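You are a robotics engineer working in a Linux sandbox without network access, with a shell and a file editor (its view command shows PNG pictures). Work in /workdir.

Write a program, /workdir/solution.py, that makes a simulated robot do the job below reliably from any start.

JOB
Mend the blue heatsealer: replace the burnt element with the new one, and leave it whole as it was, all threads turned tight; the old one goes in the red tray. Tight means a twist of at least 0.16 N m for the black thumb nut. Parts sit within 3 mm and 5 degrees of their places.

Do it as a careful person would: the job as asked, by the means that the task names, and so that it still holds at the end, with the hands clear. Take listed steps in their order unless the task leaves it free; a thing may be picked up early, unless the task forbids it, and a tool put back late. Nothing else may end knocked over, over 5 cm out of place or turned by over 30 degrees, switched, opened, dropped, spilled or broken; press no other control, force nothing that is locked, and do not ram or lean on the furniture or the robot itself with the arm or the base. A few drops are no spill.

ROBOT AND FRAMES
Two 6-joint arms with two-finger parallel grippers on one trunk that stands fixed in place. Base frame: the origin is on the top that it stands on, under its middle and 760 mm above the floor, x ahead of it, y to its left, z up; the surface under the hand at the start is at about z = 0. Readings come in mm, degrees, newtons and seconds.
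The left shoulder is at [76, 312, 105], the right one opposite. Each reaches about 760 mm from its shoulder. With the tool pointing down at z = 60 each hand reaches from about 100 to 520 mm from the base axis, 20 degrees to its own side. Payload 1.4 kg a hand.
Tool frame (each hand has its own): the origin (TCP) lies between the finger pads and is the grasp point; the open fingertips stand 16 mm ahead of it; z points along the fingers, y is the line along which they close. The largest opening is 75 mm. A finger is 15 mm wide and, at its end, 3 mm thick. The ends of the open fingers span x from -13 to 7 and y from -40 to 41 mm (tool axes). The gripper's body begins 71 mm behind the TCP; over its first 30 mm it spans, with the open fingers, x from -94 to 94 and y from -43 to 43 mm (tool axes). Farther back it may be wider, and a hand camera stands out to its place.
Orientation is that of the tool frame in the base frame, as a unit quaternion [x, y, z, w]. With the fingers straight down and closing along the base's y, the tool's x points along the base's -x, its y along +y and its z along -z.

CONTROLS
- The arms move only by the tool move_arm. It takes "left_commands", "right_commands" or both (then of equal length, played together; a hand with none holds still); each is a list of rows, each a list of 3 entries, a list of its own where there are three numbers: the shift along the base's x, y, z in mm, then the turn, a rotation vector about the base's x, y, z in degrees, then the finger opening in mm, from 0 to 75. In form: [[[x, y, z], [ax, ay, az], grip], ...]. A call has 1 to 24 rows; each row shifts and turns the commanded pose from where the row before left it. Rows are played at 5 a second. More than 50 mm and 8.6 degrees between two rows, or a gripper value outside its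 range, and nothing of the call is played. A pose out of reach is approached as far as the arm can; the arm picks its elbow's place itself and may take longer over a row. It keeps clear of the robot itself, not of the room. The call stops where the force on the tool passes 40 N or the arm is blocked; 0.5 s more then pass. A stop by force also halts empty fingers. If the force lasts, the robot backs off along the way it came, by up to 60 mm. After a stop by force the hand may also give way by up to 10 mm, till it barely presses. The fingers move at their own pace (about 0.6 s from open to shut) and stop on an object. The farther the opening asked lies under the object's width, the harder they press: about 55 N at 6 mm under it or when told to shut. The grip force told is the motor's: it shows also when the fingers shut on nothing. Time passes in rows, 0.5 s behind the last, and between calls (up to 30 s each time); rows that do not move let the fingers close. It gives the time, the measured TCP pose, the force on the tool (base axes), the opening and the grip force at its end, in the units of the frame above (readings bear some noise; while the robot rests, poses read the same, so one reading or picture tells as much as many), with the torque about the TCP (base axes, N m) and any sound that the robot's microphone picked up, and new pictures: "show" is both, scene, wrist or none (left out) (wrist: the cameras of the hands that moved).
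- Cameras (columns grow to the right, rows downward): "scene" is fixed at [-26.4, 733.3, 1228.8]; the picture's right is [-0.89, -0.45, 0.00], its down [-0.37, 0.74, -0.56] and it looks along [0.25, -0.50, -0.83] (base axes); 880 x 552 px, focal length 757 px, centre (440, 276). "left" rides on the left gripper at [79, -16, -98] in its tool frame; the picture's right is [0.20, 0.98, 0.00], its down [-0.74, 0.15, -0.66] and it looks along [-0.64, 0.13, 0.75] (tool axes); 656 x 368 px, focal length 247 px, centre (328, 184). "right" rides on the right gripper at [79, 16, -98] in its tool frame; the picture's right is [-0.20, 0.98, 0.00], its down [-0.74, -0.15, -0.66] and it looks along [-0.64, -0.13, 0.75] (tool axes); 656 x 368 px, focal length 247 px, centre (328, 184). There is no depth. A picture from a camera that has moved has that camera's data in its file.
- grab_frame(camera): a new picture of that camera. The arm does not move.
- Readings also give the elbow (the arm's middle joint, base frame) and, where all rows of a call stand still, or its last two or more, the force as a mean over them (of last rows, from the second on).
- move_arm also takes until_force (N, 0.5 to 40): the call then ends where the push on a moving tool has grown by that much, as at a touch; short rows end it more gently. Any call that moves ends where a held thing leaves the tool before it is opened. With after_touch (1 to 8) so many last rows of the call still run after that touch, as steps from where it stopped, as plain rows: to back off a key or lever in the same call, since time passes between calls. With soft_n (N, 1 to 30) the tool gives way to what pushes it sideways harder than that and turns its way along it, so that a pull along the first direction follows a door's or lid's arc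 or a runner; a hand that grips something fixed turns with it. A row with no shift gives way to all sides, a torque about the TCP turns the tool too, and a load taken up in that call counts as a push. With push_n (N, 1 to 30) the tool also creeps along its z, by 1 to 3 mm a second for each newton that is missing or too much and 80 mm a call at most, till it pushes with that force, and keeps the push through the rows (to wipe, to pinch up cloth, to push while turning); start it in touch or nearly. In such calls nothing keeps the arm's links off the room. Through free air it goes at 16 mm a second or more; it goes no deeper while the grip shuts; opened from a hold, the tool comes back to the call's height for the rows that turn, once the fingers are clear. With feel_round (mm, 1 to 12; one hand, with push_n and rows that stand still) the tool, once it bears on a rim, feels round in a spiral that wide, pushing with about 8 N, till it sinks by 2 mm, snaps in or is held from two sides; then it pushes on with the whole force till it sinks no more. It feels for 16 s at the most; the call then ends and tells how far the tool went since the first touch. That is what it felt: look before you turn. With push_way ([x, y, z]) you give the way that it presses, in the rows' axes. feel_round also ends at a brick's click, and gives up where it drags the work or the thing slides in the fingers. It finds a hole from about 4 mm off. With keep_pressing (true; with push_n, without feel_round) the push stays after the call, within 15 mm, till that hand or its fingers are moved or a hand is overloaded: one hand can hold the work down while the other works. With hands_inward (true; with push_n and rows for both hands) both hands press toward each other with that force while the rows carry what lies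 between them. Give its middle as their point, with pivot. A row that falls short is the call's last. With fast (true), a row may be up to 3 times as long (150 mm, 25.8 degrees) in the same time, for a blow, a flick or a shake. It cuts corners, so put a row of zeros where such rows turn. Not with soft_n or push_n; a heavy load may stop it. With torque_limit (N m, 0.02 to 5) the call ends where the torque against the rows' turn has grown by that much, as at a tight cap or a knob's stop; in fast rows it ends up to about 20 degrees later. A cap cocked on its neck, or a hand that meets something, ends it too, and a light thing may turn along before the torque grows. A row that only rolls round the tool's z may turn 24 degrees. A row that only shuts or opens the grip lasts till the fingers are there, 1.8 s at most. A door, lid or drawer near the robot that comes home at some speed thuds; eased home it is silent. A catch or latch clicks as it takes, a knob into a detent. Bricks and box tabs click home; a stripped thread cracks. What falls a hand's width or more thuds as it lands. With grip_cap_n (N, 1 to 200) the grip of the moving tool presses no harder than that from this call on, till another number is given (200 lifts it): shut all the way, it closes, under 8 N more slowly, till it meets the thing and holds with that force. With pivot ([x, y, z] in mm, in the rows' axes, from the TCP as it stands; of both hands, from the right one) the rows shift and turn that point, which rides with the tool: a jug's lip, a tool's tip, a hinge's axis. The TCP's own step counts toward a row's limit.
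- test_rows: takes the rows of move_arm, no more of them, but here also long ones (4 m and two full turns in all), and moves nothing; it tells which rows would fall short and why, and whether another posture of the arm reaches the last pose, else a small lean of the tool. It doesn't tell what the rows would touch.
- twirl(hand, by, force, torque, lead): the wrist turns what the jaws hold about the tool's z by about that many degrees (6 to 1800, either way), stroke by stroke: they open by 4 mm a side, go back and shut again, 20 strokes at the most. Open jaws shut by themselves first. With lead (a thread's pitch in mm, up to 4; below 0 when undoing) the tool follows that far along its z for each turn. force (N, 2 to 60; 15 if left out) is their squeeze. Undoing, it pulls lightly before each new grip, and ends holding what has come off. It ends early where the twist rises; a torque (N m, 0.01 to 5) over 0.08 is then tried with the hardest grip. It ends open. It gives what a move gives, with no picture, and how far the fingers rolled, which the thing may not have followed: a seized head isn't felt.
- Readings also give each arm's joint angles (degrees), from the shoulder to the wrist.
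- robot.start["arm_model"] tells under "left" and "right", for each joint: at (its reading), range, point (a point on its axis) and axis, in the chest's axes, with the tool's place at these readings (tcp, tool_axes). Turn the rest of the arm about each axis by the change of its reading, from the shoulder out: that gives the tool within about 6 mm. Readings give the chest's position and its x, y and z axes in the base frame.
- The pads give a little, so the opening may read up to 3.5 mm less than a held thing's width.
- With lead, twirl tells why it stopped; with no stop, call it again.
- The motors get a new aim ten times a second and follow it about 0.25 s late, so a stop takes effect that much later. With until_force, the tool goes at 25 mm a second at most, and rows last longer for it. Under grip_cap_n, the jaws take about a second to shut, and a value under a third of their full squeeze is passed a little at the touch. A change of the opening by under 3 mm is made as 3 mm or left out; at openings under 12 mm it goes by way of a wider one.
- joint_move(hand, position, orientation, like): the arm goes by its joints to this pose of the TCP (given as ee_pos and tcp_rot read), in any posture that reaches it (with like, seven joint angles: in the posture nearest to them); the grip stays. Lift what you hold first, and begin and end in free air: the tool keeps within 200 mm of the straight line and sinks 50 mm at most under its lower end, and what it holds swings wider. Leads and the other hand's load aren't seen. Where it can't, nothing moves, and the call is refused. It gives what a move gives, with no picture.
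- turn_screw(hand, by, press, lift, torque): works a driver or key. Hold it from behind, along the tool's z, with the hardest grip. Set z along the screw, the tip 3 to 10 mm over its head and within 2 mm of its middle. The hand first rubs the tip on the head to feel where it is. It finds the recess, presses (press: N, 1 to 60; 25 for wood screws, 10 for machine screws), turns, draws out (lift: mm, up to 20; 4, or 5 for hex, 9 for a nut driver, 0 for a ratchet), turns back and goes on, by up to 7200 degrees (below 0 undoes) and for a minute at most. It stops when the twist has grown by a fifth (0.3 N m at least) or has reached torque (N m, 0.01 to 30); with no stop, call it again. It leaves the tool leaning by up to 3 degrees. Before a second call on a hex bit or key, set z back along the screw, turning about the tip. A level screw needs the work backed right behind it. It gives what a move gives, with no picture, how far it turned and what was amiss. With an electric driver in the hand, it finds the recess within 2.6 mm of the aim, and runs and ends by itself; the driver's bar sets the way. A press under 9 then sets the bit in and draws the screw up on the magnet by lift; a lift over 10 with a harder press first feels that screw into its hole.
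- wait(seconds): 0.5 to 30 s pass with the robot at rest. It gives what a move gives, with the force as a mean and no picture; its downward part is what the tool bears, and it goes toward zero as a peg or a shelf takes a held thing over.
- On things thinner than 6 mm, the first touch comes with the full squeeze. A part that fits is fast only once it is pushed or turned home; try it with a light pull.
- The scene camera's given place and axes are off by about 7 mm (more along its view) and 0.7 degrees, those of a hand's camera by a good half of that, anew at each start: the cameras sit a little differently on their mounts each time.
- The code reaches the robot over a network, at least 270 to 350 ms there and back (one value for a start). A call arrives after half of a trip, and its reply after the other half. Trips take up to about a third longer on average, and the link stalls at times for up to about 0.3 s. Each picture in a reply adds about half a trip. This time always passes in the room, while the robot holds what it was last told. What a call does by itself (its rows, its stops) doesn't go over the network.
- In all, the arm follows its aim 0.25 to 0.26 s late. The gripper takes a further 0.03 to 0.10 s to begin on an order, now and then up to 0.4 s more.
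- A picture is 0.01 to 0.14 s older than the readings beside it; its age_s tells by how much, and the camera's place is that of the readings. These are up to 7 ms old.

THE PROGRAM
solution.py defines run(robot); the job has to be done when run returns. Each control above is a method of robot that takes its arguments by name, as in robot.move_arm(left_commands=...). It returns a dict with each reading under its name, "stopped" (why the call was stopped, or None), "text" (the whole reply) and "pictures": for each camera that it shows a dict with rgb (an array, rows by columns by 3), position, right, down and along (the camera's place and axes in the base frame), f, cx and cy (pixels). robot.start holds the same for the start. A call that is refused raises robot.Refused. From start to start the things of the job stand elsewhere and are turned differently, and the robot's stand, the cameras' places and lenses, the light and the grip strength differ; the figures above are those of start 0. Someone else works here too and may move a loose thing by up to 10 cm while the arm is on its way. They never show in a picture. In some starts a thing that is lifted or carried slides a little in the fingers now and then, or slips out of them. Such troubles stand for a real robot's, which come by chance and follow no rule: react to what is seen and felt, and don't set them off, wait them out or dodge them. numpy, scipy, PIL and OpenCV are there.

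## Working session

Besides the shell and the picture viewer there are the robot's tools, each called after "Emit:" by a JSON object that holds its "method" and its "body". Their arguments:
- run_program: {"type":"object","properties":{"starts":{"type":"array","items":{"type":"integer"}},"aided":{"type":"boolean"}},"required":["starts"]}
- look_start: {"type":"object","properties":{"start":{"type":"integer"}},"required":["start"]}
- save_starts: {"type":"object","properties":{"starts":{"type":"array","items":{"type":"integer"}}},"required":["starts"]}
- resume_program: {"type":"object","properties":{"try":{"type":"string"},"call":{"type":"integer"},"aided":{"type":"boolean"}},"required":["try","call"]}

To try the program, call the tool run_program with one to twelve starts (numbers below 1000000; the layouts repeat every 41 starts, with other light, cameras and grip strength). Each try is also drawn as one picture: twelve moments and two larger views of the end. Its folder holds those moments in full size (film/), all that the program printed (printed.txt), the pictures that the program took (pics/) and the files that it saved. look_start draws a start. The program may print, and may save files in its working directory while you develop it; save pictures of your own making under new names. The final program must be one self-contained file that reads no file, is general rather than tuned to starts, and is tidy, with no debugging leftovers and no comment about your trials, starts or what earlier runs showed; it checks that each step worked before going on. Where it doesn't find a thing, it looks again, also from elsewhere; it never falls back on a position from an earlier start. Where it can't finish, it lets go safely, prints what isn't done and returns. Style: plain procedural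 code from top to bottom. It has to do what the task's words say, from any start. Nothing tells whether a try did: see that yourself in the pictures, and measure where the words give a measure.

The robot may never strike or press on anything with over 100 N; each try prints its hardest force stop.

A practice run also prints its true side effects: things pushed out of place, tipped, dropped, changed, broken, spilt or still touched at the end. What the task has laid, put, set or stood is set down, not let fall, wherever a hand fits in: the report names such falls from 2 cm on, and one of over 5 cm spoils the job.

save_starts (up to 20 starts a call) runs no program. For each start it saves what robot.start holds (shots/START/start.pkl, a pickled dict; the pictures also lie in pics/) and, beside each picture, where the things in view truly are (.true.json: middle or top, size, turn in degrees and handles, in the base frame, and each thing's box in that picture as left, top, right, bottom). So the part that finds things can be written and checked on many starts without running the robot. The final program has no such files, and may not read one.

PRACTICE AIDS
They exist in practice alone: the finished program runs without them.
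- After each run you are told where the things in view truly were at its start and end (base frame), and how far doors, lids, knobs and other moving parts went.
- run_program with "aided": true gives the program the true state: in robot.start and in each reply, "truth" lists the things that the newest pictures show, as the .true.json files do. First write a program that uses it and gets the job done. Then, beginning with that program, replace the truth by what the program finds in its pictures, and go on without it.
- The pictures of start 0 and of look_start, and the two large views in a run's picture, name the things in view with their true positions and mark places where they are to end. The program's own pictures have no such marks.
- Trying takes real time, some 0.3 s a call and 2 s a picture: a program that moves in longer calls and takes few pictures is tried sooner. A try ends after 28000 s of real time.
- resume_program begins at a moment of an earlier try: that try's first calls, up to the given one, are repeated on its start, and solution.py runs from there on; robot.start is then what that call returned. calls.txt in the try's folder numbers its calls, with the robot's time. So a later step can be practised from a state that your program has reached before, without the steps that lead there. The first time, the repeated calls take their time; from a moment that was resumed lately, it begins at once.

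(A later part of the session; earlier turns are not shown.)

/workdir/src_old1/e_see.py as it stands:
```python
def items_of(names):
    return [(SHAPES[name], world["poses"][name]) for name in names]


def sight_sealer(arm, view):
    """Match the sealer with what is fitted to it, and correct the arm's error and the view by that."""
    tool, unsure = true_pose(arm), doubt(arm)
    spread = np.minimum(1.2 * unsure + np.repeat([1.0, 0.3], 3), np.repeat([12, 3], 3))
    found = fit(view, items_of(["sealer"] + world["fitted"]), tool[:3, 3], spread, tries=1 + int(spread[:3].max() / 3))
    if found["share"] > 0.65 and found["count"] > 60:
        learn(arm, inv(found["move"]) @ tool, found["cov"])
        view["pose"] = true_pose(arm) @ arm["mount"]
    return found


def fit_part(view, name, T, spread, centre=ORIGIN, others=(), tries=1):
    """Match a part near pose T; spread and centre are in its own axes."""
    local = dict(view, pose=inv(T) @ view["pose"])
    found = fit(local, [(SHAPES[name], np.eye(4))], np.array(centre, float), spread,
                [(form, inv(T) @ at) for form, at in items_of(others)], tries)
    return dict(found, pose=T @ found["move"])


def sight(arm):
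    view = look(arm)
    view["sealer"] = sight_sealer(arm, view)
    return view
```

```bash
cd /workdir && cat src/e_see.py src/f_handle.py
```

```text
# ---------------------------------------------------------------- seeing the things
# world["poses"] holds the things whose poses are known, world["near"] where each was last, and
# world["fitted"] the parts that sit on the sealer.

def note(name, T):
    world["poses"][name] = world["near"][name] = T


def forget(name):
    world["poses"].pop(name, None)
    if name in world["fitted"]:
        world["fitted"].remove(name)


def items(names):
    return [(SHAPES[name], world["poses"][name]) for name in names]


def all_but(*names):
    return [name for name in world["poses"] if name not in names]


def seat_of(name):
    return world["poses"]["sealer"] @ SEATS[name]


def place_sealer(T):
    """Note the sealer, standing level, with what is fitted to it."""
    T = flat(*T[:2, 3], 0, yaw_of(T))
    move = T @ inv(world["poses"].get("sealer", np.eye(4)))
    for name in world["fitted"]:
        note(name, move @ world["poses"].get(name, SEATS[name]))
    note("sealer", T)


def search_sealer(view, near, reach):
    """The sealer's pose as this view has it, or None."""
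    parts = [(SHAPES[name], SEATS.get(name, np.eye(4))) for name in ["sealer"] + world["fitted"]]
    edges = np.concatenate([np.c_[apply(T, form["edges"][:, :3]), form["edges"][:, 3:]] for form, T in parts])
    whole, hits = dict(SHAPES["sealer"], edges=edges, covers=parts), []
    guesses = scatter(view, near, reach, [0], (0, 180))
    for T in search(view, whole, guesses, np.array([1.5, 1, 0.5, 0.2, 0.15, 0.5])):
        found = fit(view, [(form, T @ at) for form, at in parts], T[:3, 3], [8, 8, 8, 2.5, 2.5, 2.5], tries=2)
        if found["share"] > 0.68 and found["count"] > 200:
            hits.append((found["score"], found["move"] @ T))
    return max(hits, key=lambda hit: hit[0])[1] if hits else None


def match_sealer(view, tool, spread):
    shown = ["sealer"] + world["fitted"]
    return fit(view, items(shown), tool[:3, 3], spread, items(all_but(*shown)), 1 + int(spread[:3].max() / 3))


def sight_sealer(arm, view):
    """Correct the arm's error, and the view, by the sealer. Tells whether it was seen."""
    tool, sealer = true_pose(arm), world["poses"]["sealer"]
    spread = np.minimum(1.2 * doubt(arm) + np.repeat([1.0, 0.3], 3), np.repeat([12, 3], 3))
    found = match_sealer(view, tool, spread)
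    least = 50 if arm["seen"] else 200
    if found["share"] < 0.68 and in_picture(view, apply(sealer, grid((-100, 0, 100), [0], [DECK]))).sum() > 1:
        seen = search_sealer(view, sealer[:3, 3], 130)
        if seen is None:
            return False
        if len(arm["seen"]) > 3 and np.linalg.norm(gap(seen, sealer)[:2]) > 8:
            place_sealer(seen)
        else:
            tool = sealer @ inv(seen) @ tool
        found = match_sealer(dict(view, pose=tool @ arm["mount"]), tool, np.minimum(spread, np.repeat([3, 1], 3)))
    if found["share"] < 0.68 or found["count"] < least:
        return False
    learn(arm, inv(found["move"]) @ tool, found["cov"])
    view["pose"] = true_pose(arm) @ arm["mount"]
    return True


def sight_held(arm, view):
    """Measure how the held part lies in the fingers, in which it can slide and swivel."""
    name, tool = arm["held"], true_pose(arm)
    T, centre = tool @ arm["hold"], inv(arm["hold"])[:3, 3]
    spread = np.array([2.5, 0.6, 2, 0.8, 2.5, 0.4])
    found = fit_part(view, name, T, spread, items(all_but(name)), centre)
    if found["share"] < 0.8:
        found = fit_part(view, name, T, spread * (4, 1, 3, 1, 4, 1), items(all_but(name)), centre, 3)
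    if found["share"] > 0.6:
        arm["hold"] = inv(tool) @ found["pose"]
    note(name, tool @ arm["hold"])
    return found["share"] > 0.6


def sight(arm):
    view = look(arm)
    view["sealer"] = sight_sealer(arm, view)
    view["held"] = arm["held"] and sight_held(arm, view)
    return view


def convincing(view, name, found, least):
    return (found["share"] > least and found["count"] > (20 if name in NUTS else 60)
            and tint_scores(view, SHAPES[name], found["pose"][None])[0] > 0.15)


def check_part(view, name, wide=1.0):
    """Measure a part near where it should be. Tells whether it is there."""
    spread = np.array([3, 3, 1.5, 1.5, 1.5, 1] if name in NUTS else [3, 3, 1.5, 1.5, 1, 1.5]) * wide
    if name == "tray":
        spread[2:5] = 1, 0.3, 0.3
    found = fit_part(view, name, world["poses"][name], spread, items(all_but(name)), tries=2)
    there = convincing(view, name, found, 0.62 if name in NUTS else 0.72)
    if there:
        note(name, found["pose"])
    return there


def toppled(name, guesses):
    """The level guesses, put on a side, aslant or on top of something at random."""
    rng, count = np.random.default_rng(0), len(guesses)
    half = (SHAPES[name]["high"] - SHAPES[name]["low"]) / 2
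    roll = rng.choice([0, 0, 90, 180] if name in NUTS else [0, 0, 90] if half[1] < 10 else [0], count)
    pitch = rng.uniform(0, 35, count) * (rng.random(count) < 0.5) * rng.random(count)
    x, y, _ = apply(inv(world["poses"]["sealer"]), guesses[:, :3, 3]).T
    ground = DECK * ((np.abs(y) < 42) & (np.abs(x - 25) < 160)) + rng.uniform(0, 20, count) * (rng.random(count) < 0.6)
    lie = np.tile(np.eye(4), (count, 1, 1))
    lie[:, :3, :3] = Rotation.from_euler("xy", np.c_[roll, pitch], degrees=True).as_matrix()
    lie[:, 2, 3] = ground + np.abs(lie[:, 2, :3]) @ half - guesses[:, 2, 3]
    return guesses @ lie @ pose(-EZ * half[2])


def plausible(name, T):
    """Whether the part could rest there: on something, not in it, and not where it was sought in vain."""
    place = T[:3, 3]
    twins = [world["poses"][other][:3, 3] for other in all_but(name) if other.split()[-1] == name.split()[-1]]
    tried = [spot for sought, spot in world["refuted"] if sought == name and np.linalg.norm(spot - place) < 15]
    room = room_at(apply(T, SHAPES[name]["skin"]), [name, "leaflet"]).min()
    middle = room_at(apply(T, EZ[None] * SHAPES[name]["high"][2] / 2), [name, "leaflet"] + list(SEATS))[0]
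    resting = -9 < room < 9 or name == "new element" and abs(room - REST_TOP) < 5
    return (resting and middle > -4 and len(tried) < 2 and all(np.linalg.norm((twin - place)[:2]) > 15 for twin in twins)
            and min(np.linalg.norm(place - arm["foot"]) for arm in world["arms"].values()) < 640)


def search_part(view, name, radius, centre=None):
    """Search the view for a part around the centre, or where it was last. Tells whether it was found."""
    heights = [0, REST_TOP] if name == "new element" else [0, TRAY_FLOOR] if name == "burnt element" else [0]
    guesses = scatter(view, world["near"][name][:3, 3] if centre is None else centre, radius, heights)
    ways = [(guesses, [1.5, 1, 0.1, 0.05, 0.03, 0.6], [5, 4, 0.7, 0.5, 0.3, 3], 0.05)]
    if name in world["fallen"]:
        pitch = 2 if name in NUTS else 0.5
        ways.append((toppled(name, guesses), [1.5, 1, 0.7, 1.5, pitch, 0.6], [5, 4, 5, 6, 2 + 2 * pitch, 3], 0))
    hits = []
    for guesses, slack, spread, bonus in ways:
        for T in search(view, SHAPES[name], guesses, np.array(slack)):
            found = fit_part(view, name, T, spread, items(all_but(name)), tries=2)
            if convincing(view, name, found, 0.72) and plausible(name, found["pose"]):
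                hits.append((found["score"] + bonus + 0.1 * np.log(found["count"]), found["pose"]))
    if hits:
        note(name, max(hits, key=lambda hit: hit[0])[1])
    return bool(hits)


def refute(name):
    world["refuted"].append((name, world["poses"][name][:3, 3]))
    forget(name)


def keep_track(view):
    """Follow the loose things in view that someone has moved."""
    for name in all_but("sealer", *world["fitted"], *[arm["held"] for arm in world["arms"].values()]):
        T = world["poses"][name]
        if in_picture(view, apply(T, SHAPES[name]["skin"])).mean() > 0.6:
            if fit_part(view, name, T, [3, 3, 2, 1, 1, 1.5], items(all_but(name)))["share"] < 0.45:
                search_part(view, name, 130)


# ---------------------------------------------------------------- finding, taking and setting down

HOVER, GAPE, PINCH = 35.0, 16.0, 12.0
PARKING = {"frame": (95, 168), "cover": (40, 100), "burnt element": (-170, 95), "new element": (-170, 95),
           "end nut": (-190, 10), "hinge nut": (185, 95)}


def go_to_see(arm, point, turn=0):
    """Bring the camera to where it sees the point from afar. Tells whether it could."""
    for swerve, pitch, far in product((0, 20, -20), (20, 32, 8, -5), (280, 230, 340)):
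        T = hand_pose(ORIGIN, bearing(arm, point) + turn + swerve, pitch)
        T[:3, 3] = point - apply(T @ arm["mount"], far * unit(np.array([0, -0.38, 1])))
        if usable(arm, [T], 75, least=(40, 35)):
            travel(arm, T, grip=arm["grip"] if arm["held"] else 75)
            return True
    return False


def look_again(arm, name, turn):
    """Whether a view from another side bears out a find."""
    place = world["poses"][name][:3, 3]
    for other in sorted((turn - 40, turn + 40), key=abs):
        if go_to_see(arm, place, other) and search_part(sight(arm), name, 50, place):
            return True
    refute(name)
    return False


def find(arm, name):
    """Look for a thing where it was last, from several sides, and then all over the table."""
    near = world["near"][name][:3, 3] * (1, 1, 0)
    spots = sorted(grid((220, 340, 460), range(-420, 421, 120), [0]), key=lambda spot: np.linalg.norm(spot - near))
    for count, (point, turn) in enumerate([(near, turn) for turn in (0, 50, -50)] + [(spot, 0) for spot in spots]):
        if count > 2 and name in SEATS:
            world["fallen"].add(name)
        if go_to_see(arm, point, turn) and search_part(sight(arm), name, 200, point) and look_again(arm, name, turn):
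            return
    raise Trouble("the %s is nowhere to be seen" % name)


def resting_pose(name):
    T = world["poses"][name]
    return level(T) if tilt_of(T) < (12 if name in NUTS else 2.5) else T


def grip_choices(arm, name):
    """Pairs of a turn that leaves the part looking the same and the tool's pose on it, the best first."""
    _, height, along = GRIPS[name]
    T = world["poses"][name]
    ahead = bearing(arm, T[:3, 3]) - yaw_of(T)
    if name in NUTS:
        return [(flat(0, 0, 0, ahead + turn), hand_pose(EZ * height, 0, pitch))
                for pitch in (10, 22, -5) for turn in sorted(range(-100, 101, 20), key=abs)]
    return [(flat(0, 0, 0, turn), hand_pose((x, 0, height), 0, pitch)) for x in (along, -25, 0, -60, 30)
            for pitch in (20, 10, 30, 0) for turn in sorted((0, 180), key=lambda turn: abs(wrap(turn - ahead)))]


def can_grip(arm, name, tool):
    skip = [name] + ["rest"] * (name == "new element") + ["frame"] * (name in NUTS and tool[2, 3] > DECK)
    return usable(arm, [tool, raised(tool, HOVER)], GRIPS[name][0] + GAPE, skip)


def choose_grip(arm, name, goal):
    """The tool's pose on the part; if it can be, one that also serves at the goal."""
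    T = resting_pose(name)
    if tilt_of(T) > 50:
        raise Trouble("the %s has toppled over" % name)
    for goals in ([] if goal is None else [[goal]]) + [[]]:
        for turn, grip in grip_choices(arm, name):
            if all(can_grip(arm, name, at @ grip) for at in [T @ turn] + goals):
                note(name, world["poses"][name] @ turn)
                return grip
    raise Trouble("the %s hand cannot get at the %s" % (arm["hand"], name))


def confirm(view, name):
    """Measure the part in a close view; where it is gone, search the view for it."""
    if check_part(view, name) or check_part(view, name, 3):
        return True
    refute(name)
    search_part(view, name, 130)
    return False


def approach(arm, name, goal=None):
    """Bring the open hand over the part and measure it. Gives the tool's pose on the part."""
    for _ in range(6):
        if name not in world["poses"]:
            find(arm, name)
        grip = choose_grip(arm, name, goal)
        before = resting_pose(name)
        travel(arm, raised(before @ grip, HOVER), grip=GRIPS[name][0] + GAPE)
        if confirm(sight(arm), name) and np.abs(gap(resting_pose(name), before)).max() < 5:
            world["refuted"].clear()
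            return grip
    raise Trouble("the %s cannot be made out" % name)


def take(arm, name, grip):
    """Take the part that the hand hovers over, and lift it a little."""
    width = GRIPS[name][0]
    go(arm, raised(resting_pose(name) @ grip, 13))
    if not confirm(sight(arm), name):
        raise Trouble("the %s is not where it was" % name)
    tool = resting_pose(name) @ grip
    go(arm, raised(tool, 1), pace=5)
    settle(arm, tool, 0.8, 0.9, apply(inv(grip), [[-60, 0, 0], [60, 0, 0]] if name not in NUTS else [ORIGIN]), 10)
    set_grip(arm, max(width - PINCH, 0))
    if not width - 4 < arm["opening"] < width + 3:
        raise Trouble("the fingers missed the %s" % name)
    hold(arm, name, inv(grip))
    go(arm, raised(tool, 21 if seated(name) else 8), pace=4, free=False)
    sight(arm)


def hold(arm, name, lie):
    if name in world["fitted"]:
        world["fitted"].remove(name)
    world["fallen"].discard(name)
    arm.update(held=name, hold=lie)


def release(arm):
    """Open the fingers, rise, and see that the part lies where it was let go."""
    name, arm["held"] = arm["held"], None
    set_grip(arm, GRIPS[name][0] + GAPE)
    go(arm, raised(true_pose(arm), HOVER), pace=12)
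    if not confirm(sight(arm), name):
        raise Trouble("the %s did not stay where it was put" % name)


def free_round(name, T):
    return room_at(apply(T, SHAPES[name]["skin"]), [name, "table"]).min()


def parking_place(arm):
    """A free place on the table for the held part, from which it can be taken again."""
    name, sealer = arm["held"], world["poses"]["sealer"]
    wish = np.array([*PARKING[name], 0])
    for shift in sorted(grid(range(-300, 301, 15), range(-90, 151, 10), [0]), key=np.linalg.norm):
        T = sealer @ pose(wish + shift)
        turns = [bearing(arm, T[:3, 3]) - yaw_of(T) + turn for turn in (0, -30, 30, -60, 60)] if name in NUTS else [0]
        if free_round(name, T) > 20:
            for goal in (T @ flat(0, 0, 0, turn) for turn in turns):
                if usable(arm, [raised(goal, up) @ inv(arm["hold"]) for up in (0, HOVER)], GRIPS[name][0] + GAPE, least=(-2, 11)):
                    return goal
    raise Trouble("there is no free place for the %s" % name)


def place_in_tray(arm):
    for x, turn in product((0, 12, -12), (0, 180)):
        goal = level(world["poses"]["tray"]) @ flat(x, 0, 0, turn)
        goal[2, 3] = TRAY_FLOOR
        if usable(arm, [raised(goal, up) @ inv(arm["hold"]) for up in (0, HOVER)], 12 + GAPE, ["leaflet"]):
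            return goal
    raise Trouble("the tray is out of reach")


def set_down(arm, choose_place):
    """Carry the held part to its place, see that the place is still there and free, and set it down."""
    goal = choose_place(arm)
    for _ in range(4):
        carry(arm, goal)
        view = sight(arm)
        if choose_place is place_in_tray and not check_part(view, "tray") and not search_part(view, "tray", 150):
            forget("tray")
            raise Trouble("the tray is not where it was")
        keep_track(view)
        last, goal = goal, choose_place(arm)
        if np.abs(gap(goal, last)).max() < 8:
            go(arm, raised(goal, 4) @ inv(arm["hold"]), pace=6)
            go(arm, raised(goal, -3) @ inv(arm["hold"]), pace=3, free=False)
            return release(arm)
    raise Trouble("the place for the %s keeps changing" % arm["held"])


# ---------------------------------------------------------------- fitting a part
# A long part goes on with its near end first. For each part: how far its ends are from its middle,
# the height over its seat at which it meets its pins or studs, and the height at which it rests.

ENTRIES = {"new element": (PIN_X, 12.0, 0.0), "burnt element": (PIN_X, 12.0, 0.0), "cover": (84.0, 7.5, 0.0),
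           "frame": (STUD_X, 15.5, 0.0), "end nut": (1.0, 12.5, 4.8), "hinge nut": (1.0, 12.5, 4.8)}


def ends_off(name, T):
    """How far the near and the far end of a part at pose T are from their seats."""
    ends = np.outer((-1, 1), EX) * ENTRIES[name][0]
    local = apply(inv(seat_of(name)) @ T, ends)
    return local[np.argsort(local[:, 0])] - ends


def seated(name):
    """Whether the part is at its seat; a nut may be anywhere up its stud."""
    T = world["poses"][name]
    off = np.abs(ends_off(name, T))
    if name in NUTS:
        return np.linalg.norm(off.mean(0)[:2]) < 3 and off[:, 2].mean() < 8 and tilt_of(T) < 12
    return off[:, :2].max() < 2.3 and off[:, 2].max() < 2 and tilt_of(T) < 4


def over_seat(name, seat, near, far):
    """The pose with the part's ends at these offsets from their seats."""
    near, far = np.array(near, float), np.array(far, float)
    slope = np.degrees((far - near) / (2 * ENTRIES[name][0])) * (name not in NUTS)
    return seat @ pose((near + far) / 2, rot((0, -slope[2], slope[1])))


def creep(arm, T, within, rounds):
    """Bring the held part to pose T, minding its ends."""
    ends = apply(arm["hold"], np.outer((-1, 1), EX) * ENTRIES[arm["held"]][0])
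    return settle(arm, T @ inv(arm["hold"]), within, 0.9, ends, rounds)


def sink(arm, seat, start, end):
    """Lower the held part's ends from one pair of heights to another, feeling about where one catches."""
    name = arm["held"]

    def down():
        return (ends_off(name, true_pose(arm) @ arm["hold"])[:, 2] < np.add(end, 2.2)).all()

    for near, far in np.linspace(start, end, 2 + int(np.subtract(start, end).max() / 2.5))[1:]:
        creep(arm, over_seat(name, seat, EZ * near, EZ * far), 0.9, 3)
    sight(arm)
    for size, angle in product((1.2, 2.2), (90, 270, 0, 180)):
        if down():
            break
        shift = size * rot(EZ * angle)[:, 0]
        creep(arm, over_seat(name, seat, shift * (start[0] > end[0]) + EZ * (end[0] - 1), shift + EZ * (end[1] - 1)), 0.5, 3)
        if down():
            sight(arm)
    return down()


def ease_in(arm, seat):
    """Put the held part on its pins or studs and lower it until it rests."""
    name = arm["held"]
    _, entry, bottom = ENTRIES[name]
    lean = 0 if name in NUTS else 7
    stages = [(entry + 1.5, entry + 1.5 + lean), (entry - 5.5, entry - 5.5 + lean), (entry - 5.5, entry - 5.5), (bottom, bottom)]
    for _ in range(4):
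        go(arm, over_seat(name, seat, EZ * (entry + 6), EZ * (entry + 6 + lean)) @ inv(arm["hold"]), pace=5, free=False)
        for within in (1.0, 0.45):
            sight(arm)
            creep(arm, over_seat(name, seat, EZ * stages[0][0], EZ * stages[0][1]), within, 14)
        if all(sink(arm, seat, start, end) for start, end in zip(stages, stages[1:]) if start != end):
            return
    raise Trouble("the %s does not go on" % name)
```

```bash
cd /workdir && cat src/g_nut.py src/h_job.py dev.py main.py
```

```text
# ---------------------------------------------------------------- turning the nuts

NUT_PITCH, NUT_OPEN, NUT_SHUT = 10.0, 34.0, 14.0
THREAD_LEAD, THREAD_TURNS, TIGHT_READING = 0.8, 6.0, 0.34


def nut_hand(base, heading):
    """The hand's pose round a nut whose underside is at base."""
    return hand_pose(base + EZ * GRIPS["end nut"][1], heading, NUT_PITCH)


def stroke_span(arm, base):
    """The widest span of headings through which the hand can turn a nut, up to half a turn."""
    headings = bearing(arm, base) + np.arange(-110, 111, 10)
    spans, run = [], []
    for heading in headings:
        roomy = usable(arm, [raised(nut_hand(base, heading), up) for up in (5, 32)], NUT_OPEN, SEATS, (3, 11))
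        run = run + [heading] if roomy else []
        spans += [(run[-19:][0], heading)] if run else []
    low, high = max(spans, key=lambda span: span[1] - span[0] - abs(sum(span) / 2 - headings[11]) / 100, default=(0, 0))
    if high - low < 40:
        raise Trouble("the %s hand has no room to turn the nut" % arm["hand"])
    return low, high


def swing(arm, base, start, end, grip, step=20.0, hop=0.0, **options):
    """Set the grip, then swing the hand about the nut's axis from one heading to the other."""
    headings = np.linspace(start, end, int(np.ceil(abs(end - start) / step)) + 1)[1:-1]
    if step > 8:
        headings = np.r_[headings, end - np.sign(end - start) * min(5, abs(end - start) / 2)]
    tools = [nut_hand(base + hop * EZ, heading) for heading in headings] + [nut_hand(base, end)]
    commands = lead(arm, [arm["q"]] + [reach(arm, T) for T in tools], arm["command"], 100, 25)
    return send(arm, [arm["command"]] * int(grip != arm["grip"]) + commands, grip, fast=step > 8, **options)


def go_round_nut(arm, name, clockwise):
    """Bring the open fingers round a nut on its stud, ready for a stroke. Gives the span of the strokes."""
    base = seat_of(name)[:3, 3]
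    low, high = stroke_span(arm, base)
    headings = [(low + high) / 2] + ([low, high] if clockwise else [high, low])
    above = base + 27 * EZ
    travel(arm, nut_hand(above + 15 * EZ, headings[0]), grip=NUT_OPEN)
    if not confirm(sight(arm), name) or not seated(name):
        raise Trouble("the %s is not on its stud" % name)
    for start, end in zip(headings, headings[1:]):
        swing(arm, above, start, end, NUT_OPEN, 12)
        sight(arm)
    go(arm, nut_hand(base + EZ * THREAD_LEAD * world["turns"].get(name, 0), headings[-1]), pace=12)
    sight(arm)
    if name in world["fitted"]:
        world["fitted"].remove(name)
    return low, high


def grip_nut(arm, name, base, heading):
    settle(arm, nut_hand(base, heading), 1.6, 1.5)
    note(name, flat(*base))


def check_nut_grip(arm, name):
    if abs(arm["opening"] - GRIPS[name][0]) > 3:
        raise Trouble("the fingers lost the %s" % name)


def undo_nut(arm, name):
    """Unscrew a nut until a light pull lifts it, and hold it above its stud."""
    low, high = go_round_nut(arm, name, clockwise=False)
    for _ in range(int(10 * 360 / (high - low))):
        turns = world["turns"].get(name, 0)
        base = seat_of(name)[:3, 3] + EZ * THREAD_LEAD * min(turns, THREAD_TURNS)
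        grip_nut(arm, name, base, low)
        swing(arm, base, low, high, NUT_SHUT)
        check_nut_grip(arm, name)
        world["turns"][name] = turns = turns + (high - low) / 360
        if turns > THREAD_TURNS:
            before = true_pose(arm)[2, 3]
            go(arm, raised(nut_hand(base, high), 6.5), free=False)
            if true_pose(arm)[2, 3] > before + 3:
                world["turns"][name] = THREAD_TURNS
                hold(arm, name, inv(nut_hand(ORIGIN, 0)))
                go(arm, raised(nut_hand(base, high), 18), pace=8)
                return sight(arm)
            go(arm, nut_hand(base, high), free=False)
        swing(arm, base + 0.5 * EZ, high, low, NUT_OPEN, hop=5)
    raise Trouble("the %s does not come off" % name)


def do_up_nut(arm, name):
    """Screw a nut down in long strokes until it resists, then in short steps until it is tight."""
    low, high = go_round_nut(arm, name, clockwise=True)
    seat, heading, turned, careful, torques = seat_of(name)[:3, 3], high, 0.0, 0, [0.0]
    while np.mean(torques[-2:]) < TIGHT_READING:
        if turned > THREAD_TURNS + 3:
            raise Trouble("the %s does not get tight" % name)
        turns = world["turns"][name]
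        base = seat + EZ * THREAD_LEAD * turns
        if heading < low + 4:
            swing(arm, base + 0.5 * EZ, heading, high, NUT_OPEN, hop=5)
            heading, torques = high, [0.0]
        if arm["grip"] == NUT_OPEN:
            grip_nut(arm, name, base, heading)
        base = base - EZ * (3 if turned < 1.5 else 1)
        if careful:
            end = heading - 4
            swing(arm, base, heading, end, NUT_SHUT, 4)
            torques.append(abs(arm["torque"][2]))
            careful = max(careful - 1, int(torques[-1] > 0.13))
        elif swing(arm, base, heading, low, NUT_SHUT, 20 if turns > 1 else 8, torque_limit=0.2)["stopped"]:
            end, careful = heading + wrap(yaw_of(true_pose(arm)) + 180 - heading), 8
        else:
            end = low
        check_nut_grip(arm, name)
        turned, world["turns"][name] = turned + (heading - end) / 360, max(turns - (heading - end) / 360, 0)
        heading = end
    swing(arm, seat, heading, heading + 3, NUT_SHUT, 4)
    set_grip(arm, NUT_OPEN)
    go(arm, nut_hand(seat + 27 * EZ, heading + 3), pace=12)
    view = sight(arm)
    note(name, flat(*seat + 2 * EZ))
    if not check_part(view, name, 1.5) or abs(world["poses"][name][2, 3] - seat[2]) > 2.2:
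        raise Trouble("the %s has stuck before it was down" % name)
    note(name, flat(*seat))
    world["fitted"].append(name)
    return np.mean(torques[-2:])


# ---------------------------------------------------------------- the job

def get_bearings(arm):
    """Find how the camera sits on the hand, and learn the arm's error from several views of the sealer."""
    if not arm["seen"]:
        mount, share = fit_mount(arm["hand"], world["robot"].start["pictures"][arm["hand"]], world["robot"].start[arm["hand"] + "_opening"])
        arm["mount"] = mount if share > 0.5 else arm["mount"]
    seen = 0
    for turn, x in ((0, -40), (-35, 0), (35, -60), (0, 60), (-60, -100), (60, 0)):
        side = 1 if arm["hand"] == "right" else -1
        if seen < 3 and go_to_see(arm, apply(world["poses"]["sealer"], [side * x, 0, DECK]), side * turn):
            seen += sight(arm)["sealer"]
    if seen < 2:
        raise Trouble("the %s hand does not see the sealer" % arm["hand"])


def find_sealer(arm):
    picture = world["robot"].start["pictures"]["scene"]
    axes = Rotation.from_matrix(np.array([picture["right"], picture["down"], picture["along"]]).T)
    middle = np.array([380.0, 0, 0])
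    T = search_sealer(make_view(picture, pose(picture["position"], axes.as_matrix())), middle, 280)
    for heading in (35, 55, 15, 75):
        if T is None:
            go(arm, raised(true_pose(arm), 190 - true_pose(arm)[2, 3]))
            go(arm, hand_pose((260, -200, 210), heading, 22))
            T = search_sealer(look(arm), middle, 280)
    if T is None:
        raise Trouble("the sealer is nowhere to be seen")
    place_sealer(T)


def survey(arm, _):
    if "sealer" not in world["poses"]:
        find_sealer(arm)
    get_bearings(arm)
    for name in ("new element", "tray"):
        if name not in world["poses"]:
            world["near"][name] = pose(arm["foot"] + (260, 130, 0))
            find(arm, name)
    T = world["poses"]["new element"]
    if T[2, 3] > REST_TOP / 2:
        world["fixtures"].append(("rest", flat(*T[:2, 3], 0, yaw_of(T)), box(100, 13, 0, REST_TOP)))


def lift_off(arm, name):
    """Take a part from the sealer, or from wherever it has got to."""
    if name in NUTS and name in world["poses"] and seated(name):
        return undo_nut(arm, name)
    grip = approach(arm, name)
    if name in NUTS and seated(name):
        return undo_nut(arm, name)
    take(arm, name, grip)


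def take_off(arm, name):
    if not arm["seen"]:
        get_bearings(arm)
    if name not in world["poses"]:
        approach(arm, name)
    T = world["poses"][name]
    if T[2, 3] > 4 or tilt_of(T) > 5 or free_round(name, T) < 15:
        lift_off(arm, name)
        set_down(arm, parking_place)


def in_tray(name):
    ends = apply(inv(world["poses"]["tray"]) @ world["poses"][name], SHAPES[name]["skin"])
    return (np.abs(ends[:, :2]) < (122, 39)).all() and ends[:, 2].max() < 22


def discard(arm, name):
    if "tray" not in world["poses"]:
        find(arm, "tray")
    lift_off(arm, name)
    set_down(arm, place_in_tray)
    if not in_tray(name):
        raise Trouble("the %s is not in the tray" % name)


def put_on(arm, name):
    seat = seat_of(name)
    if name in NUTS:
        seat = flat(*seat[:3, 3], np.mean(stroke_span(arm, seat[:3, 3])))
    if name == "cover":
        element = inv(seat) @ world["poses"]["new element"]
        seat = seat @ flat(0, element[1, 3], 0, yaw_of(element))
    grip = approach(arm, name, seat)
    if not seated(name):
        take(arm, name, grip)
        if not can_grip(arm, name, seat @ inv(arm["hold"])):
            raise Trouble("the %s has to be gripped anew" % name)
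        carry(arm, raised(seat, ENTRIES[name][1] + 6))
        ease_in(arm, seat)
        release(arm)
        if not seated(name):
            raise Trouble("the %s does not sit right" % name)
    if name not in NUTS:
        T = world["poses"][name]
        note(name, flat(*T[:2, 3], seat[2, 3], yaw_of(T)))
        world["fitted"].append(name)


def screw_on(arm, name):
    if world["turns"][name] < THREAD_TURNS:
        take_off(arm, name)
    put_on(arm, name)
    print("the %s is tight at a reading of %.2f N m" % (name, do_up_nut(arm, name)))


def withdraw(arm):
    """Set down what the hand holds, open it and lift it clear."""
    if arm["held"]:
        set_down(arm, parking_place)
    elif room_at(true_pose(arm)[None, :3, 3])[0] < 45:
        set_grip(arm, max(min(arm["opening"] + 10, 75), arm["grip"]))
        go(arm, raised(true_pose(arm), 30), pace=12)


def rest(arm, _=None):
    heading = 55 if arm["hand"] == "left" else -25
    travel(arm, hand_pose(arm["foot"] * (1, 1, 0) + rot(EZ * heading) @ (260, 0, 150), heading, 10))


def persist(step, arm, name):
    """Do a step, and begin it anew when it goes wrong. Tells whether it was done."""
    for attempt in range(8):
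        try:
            if attempt:
                withdraw(world["arms"][world["busy"] or arm["hand"]])
            if world["busy"] not in (None, arm["hand"]):
                rest(world["arms"][world["busy"]])
            world["busy"] = arm["hand"]
            step(arm, name)
            return True
        except (Trouble, world["robot"].Refused) as trouble:
            print("trouble:", trouble)
    return False


STEPS = (("find the sealer, the new element and the tray", survey, "right", None),
         ("take the end nut off", take_off, "right", "end nut"),
         ("take the hinge nut off", take_off, "left", "hinge nut"),
         ("take the frame off", take_off, "right", "frame"),
         ("take the cover off", take_off, "right", "cover"),
         ("put the burnt element in the tray", discard, "right", "burnt element"),
         ("fit the new element", put_on, "right", "new element"),
         ("fit the cover", put_on, "right", "cover"),
         ("fit the frame", put_on, "right", "frame"),
         ("screw the end nut on", screw_on, "right", "end nut"),
         ("screw the hinge nut on", screw_on, "left", "hinge nut"),
         ("take the hands away", rest, "left", None))


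def run(robot):
    set_up(robot)
    for index, (_, step, hand, name) in enumerate(STEPS):
        if not persist(step, world["arms"][hand], name):
            print("not done:", "; ".join(words for words, *_ in STEPS[index:]))
            return
    print("the sealer is mended")


# ======== development only
import pickle, time, os, traceback
np.set_printoptions(suppress=True, precision=2, linewidth=170)
DEV={'n':0,'calls':0,'last':{'time':0},'log':open('log.txt','w',buffering=1),'truth':{}}
_print=print
def LOG(*a): _print('[%d|%.0f]'%(DEV['calls'],DEV['last'].get('time',0)),*a,file=DEV['log'])
def print(*a): LOG('##',*a);_print('[%d]'%DEV['calls'],*a)
TN={'frame':'clamp frame','cover':'brown element cover','burnt element':'burnt element','new element':'element','end nut':'black thumb nut','hinge nut':'black thumb nut','tray':'red tray','sealer':'blue heatsealer'}
def xt(name): return [(t['centre'],t['yaw'],t.get('tilt')) for t in DEV['last'].get('truth',[]) if t['name']==TN[name]]
def rel(T): g=inv(world['poses']['sealer'])@T;return '(%.1f %.1f %.1f|%.1f %.1f %.1f)'%(*g[:3,3],*Rotation.from_matrix(g[:3,:3]).as_euler('xyz',degrees=True))
_look=look
def look(arm):
    v=_look(arm);DEV['n']+=1;v['n']=DEV['n']
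    os.makedirs('looks',exist_ok=True)
    pickle.dump(dict(png=cv2.imencode('.png',v['rgb'])[1],pose=v['pose'],f=v['f'],hand=arm['hand'],mount=arm['mount'],opening=arm['opening'],q=arm['q'],play=arm['play'],read=chain(arm,arm['q'])[0],
       poses=dict(world['poses']),near=dict(world['near']),fixtures=list(world['fixtures']),fallen=set(world['fallen']),fitted=list(world['fitted']),held=arm['held'],hold=arm['hold'],call=DEV['calls'],truth=DEV['last'].get('truth')),open('looks/%03d.pkl'%v['n'],'wb'))
    for t in DEV['last'].get('truth',[]):
        if t['name'] in('red tray','blue heatsealer','element'):
            o=DEV['truth'].get(t['name'])
            if o is not None and np.abs(np.subtract(o,t['centre'])).max()>1.5 and arm['held']!='new element': LOG('   TRUTH moved',t['name'],o,t['centre'],t['yaw'])
            DEV['truth'][t['name']]=t['centre']
    return v
class Counter:
    def __init__(s,robot): s.r=robot;s.start=robot.start;s.Refused=robot.Refused
    def __getattr__(s,k):
        f=getattr(s.r,k)
        def g(*a,**kw):
            DEV['calls']+=1;r=f(*a,**kw);DEV['last']=r
            x=[l for l in r['text'].split('\n') if not l.startswith(('left_','right_','time:','chest ','left joints','right joints')) and l.strip() and 'pictur' not in l]
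            if x and k=='move_arm': LOG('   <%s>'%(' | '.join(x)[:300]))
            return r
        return g
def checkpoint(name):
    LOG('== checkpoint',name,'call',DEV['calls'],'look',DEV['n'])
    pickle.dump(({k:v for k,v in world.items() if k!='robot'},{k:DEV[k] for k in('n','calls')}),open('ck_%s.pkl'%name,'wb'))
def restore(robot,fn):
    w,d=pickle.load(open(fn,'rb'));world.clear();world.update(w,robot=robot);DEV.update(d)
def wrapf(name,after,before=None):
    f=globals()[name]
    def g(*a,**k):
        c=DEV['calls'];t=time.process_time();b=before(*a,**k) if before else None
        r=f(*a,**k);m=after(r,b,*a,**k)
        if m: LOG(m+(' {%d calls}'%(DEV['calls']-c) if DEV['calls']>c else '')+(' {%.0fs cpu}'%(time.process_time()-t) if time.process_time()-t>3 else ''))
        return r
    globals()[name]=g
wrapf('match_sealer',lambda r,b,view,tool,spread:'  look %d sealer sp %.1f %s %.2f n%d'%(view.get('n',0),spread[:3].max(),r['twist'].round(1),r['share'],r['count']))
wrapf('search_sealer',lambda r,b,*a:'  search_sealer %s'%(None if r is None else (r[:3,3].round(),round(yaw_of(r),1)),))
wrapf('fit_part',lambda r,b,*a,**k:DEV.update(fp=r))
def fp(): return '%.2f n%d'%(DEV['fp']['share'],DEV['fp']['count'])
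wrapf('sight_held',lambda r,b,arm,view:'    held %s %s %s slid %s %s'%(arm['held'],fp(),rel(world['poses'][arm['held']]),gap(inv(b)@arm['hold'],np.eye(4)).round(1),xt(arm['held'])),lambda arm,view:arm['hold'])
wrapf('check_part',lambda r,b,view,name,*a:'    check %s %s %s %s %s'%(name,r,fp(),rel(DEV['fp']['pose']),xt(name)))
wrapf('search_part',lambda r,b,view,name,*a:'    SEARCH %s %s %s'%(name,rel(world['poses'][name]) if r else None,xt(name)))
wrapf('plan',lambda r,b,arm,goal:'  plan %d'%len(r) if len(r)>1 else None)
wrapf('carry',lambda r,b,arm,goal:'  carried to %s at %s'%(rel(goal),rel(true_pose(arm)@arm['hold'])))
wrapf('choose_grip',lambda r,b,arm,name,goal:'  grip %s x %.0f pitch %.0f at %s'%(name,r[0,3],180-tilt_of(r),rel(world['poses'][name])))
wrapf('take',lambda r,b,arm,name,grip:'  took %s opening %.1f'%(name,arm['opening']))
wrapf('creep',lambda r,b,arm,T,*a:'      creep %s want %s got %s F %s'%(r,ends_off(arm['held'],T).round(1).ravel(),ends_off(arm['held'],true_pose(arm)@arm['hold']).round(1).ravel(),arm['force']))
wrapf('sink',lambda r,b,arm,seat,s,e:'  sink %s %s'%(e,r))
wrapf('stroke_span',lambda r,b,*a:'  span %.0f %.0f'%r)
wrapf('swing',lambda r,b,arm,base,s,e,grip,*a,**k:'      swing %.0f>%.0f %s %s F %s M %.2f o %.1f'%(s,e,'shut' if grip<20 else 'open',gap(true_pose(arm),nut_hand(base,e))[[0,1,2,5]].round(1),arm['force'],arm['torque'][2],arm['opening']))
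_persist=persist
def persist(step,arm,name):
    i=[k for k,s in enumerate(STEPS) if s[1] is step and s[3]==name][0]
    checkpoint(str(i));LOG('=====',STEPS[i][0]);return _persist(step,arm,name)
_run=run
def run(robot):
    robot=Counter(robot)
    try:
        if RESUME:
            restore(robot,'/workdir/runs/%s/ck_%d.pkl'%RESUME)
        else: set_up(robot)
        for index,(_,step,hand,name) in enumerate(STEPS):
            if index<(RESUME[1] if RESUME else 0) or index>LAST: continue
            if not persist(step,world['arms'][hand],name): print('NOT DONE',index);break
        else: print('ALL DONE')
        checkpoint('end')
    except Exception: print(traceback.format_exc())
RESUME=None;LAST=99
```

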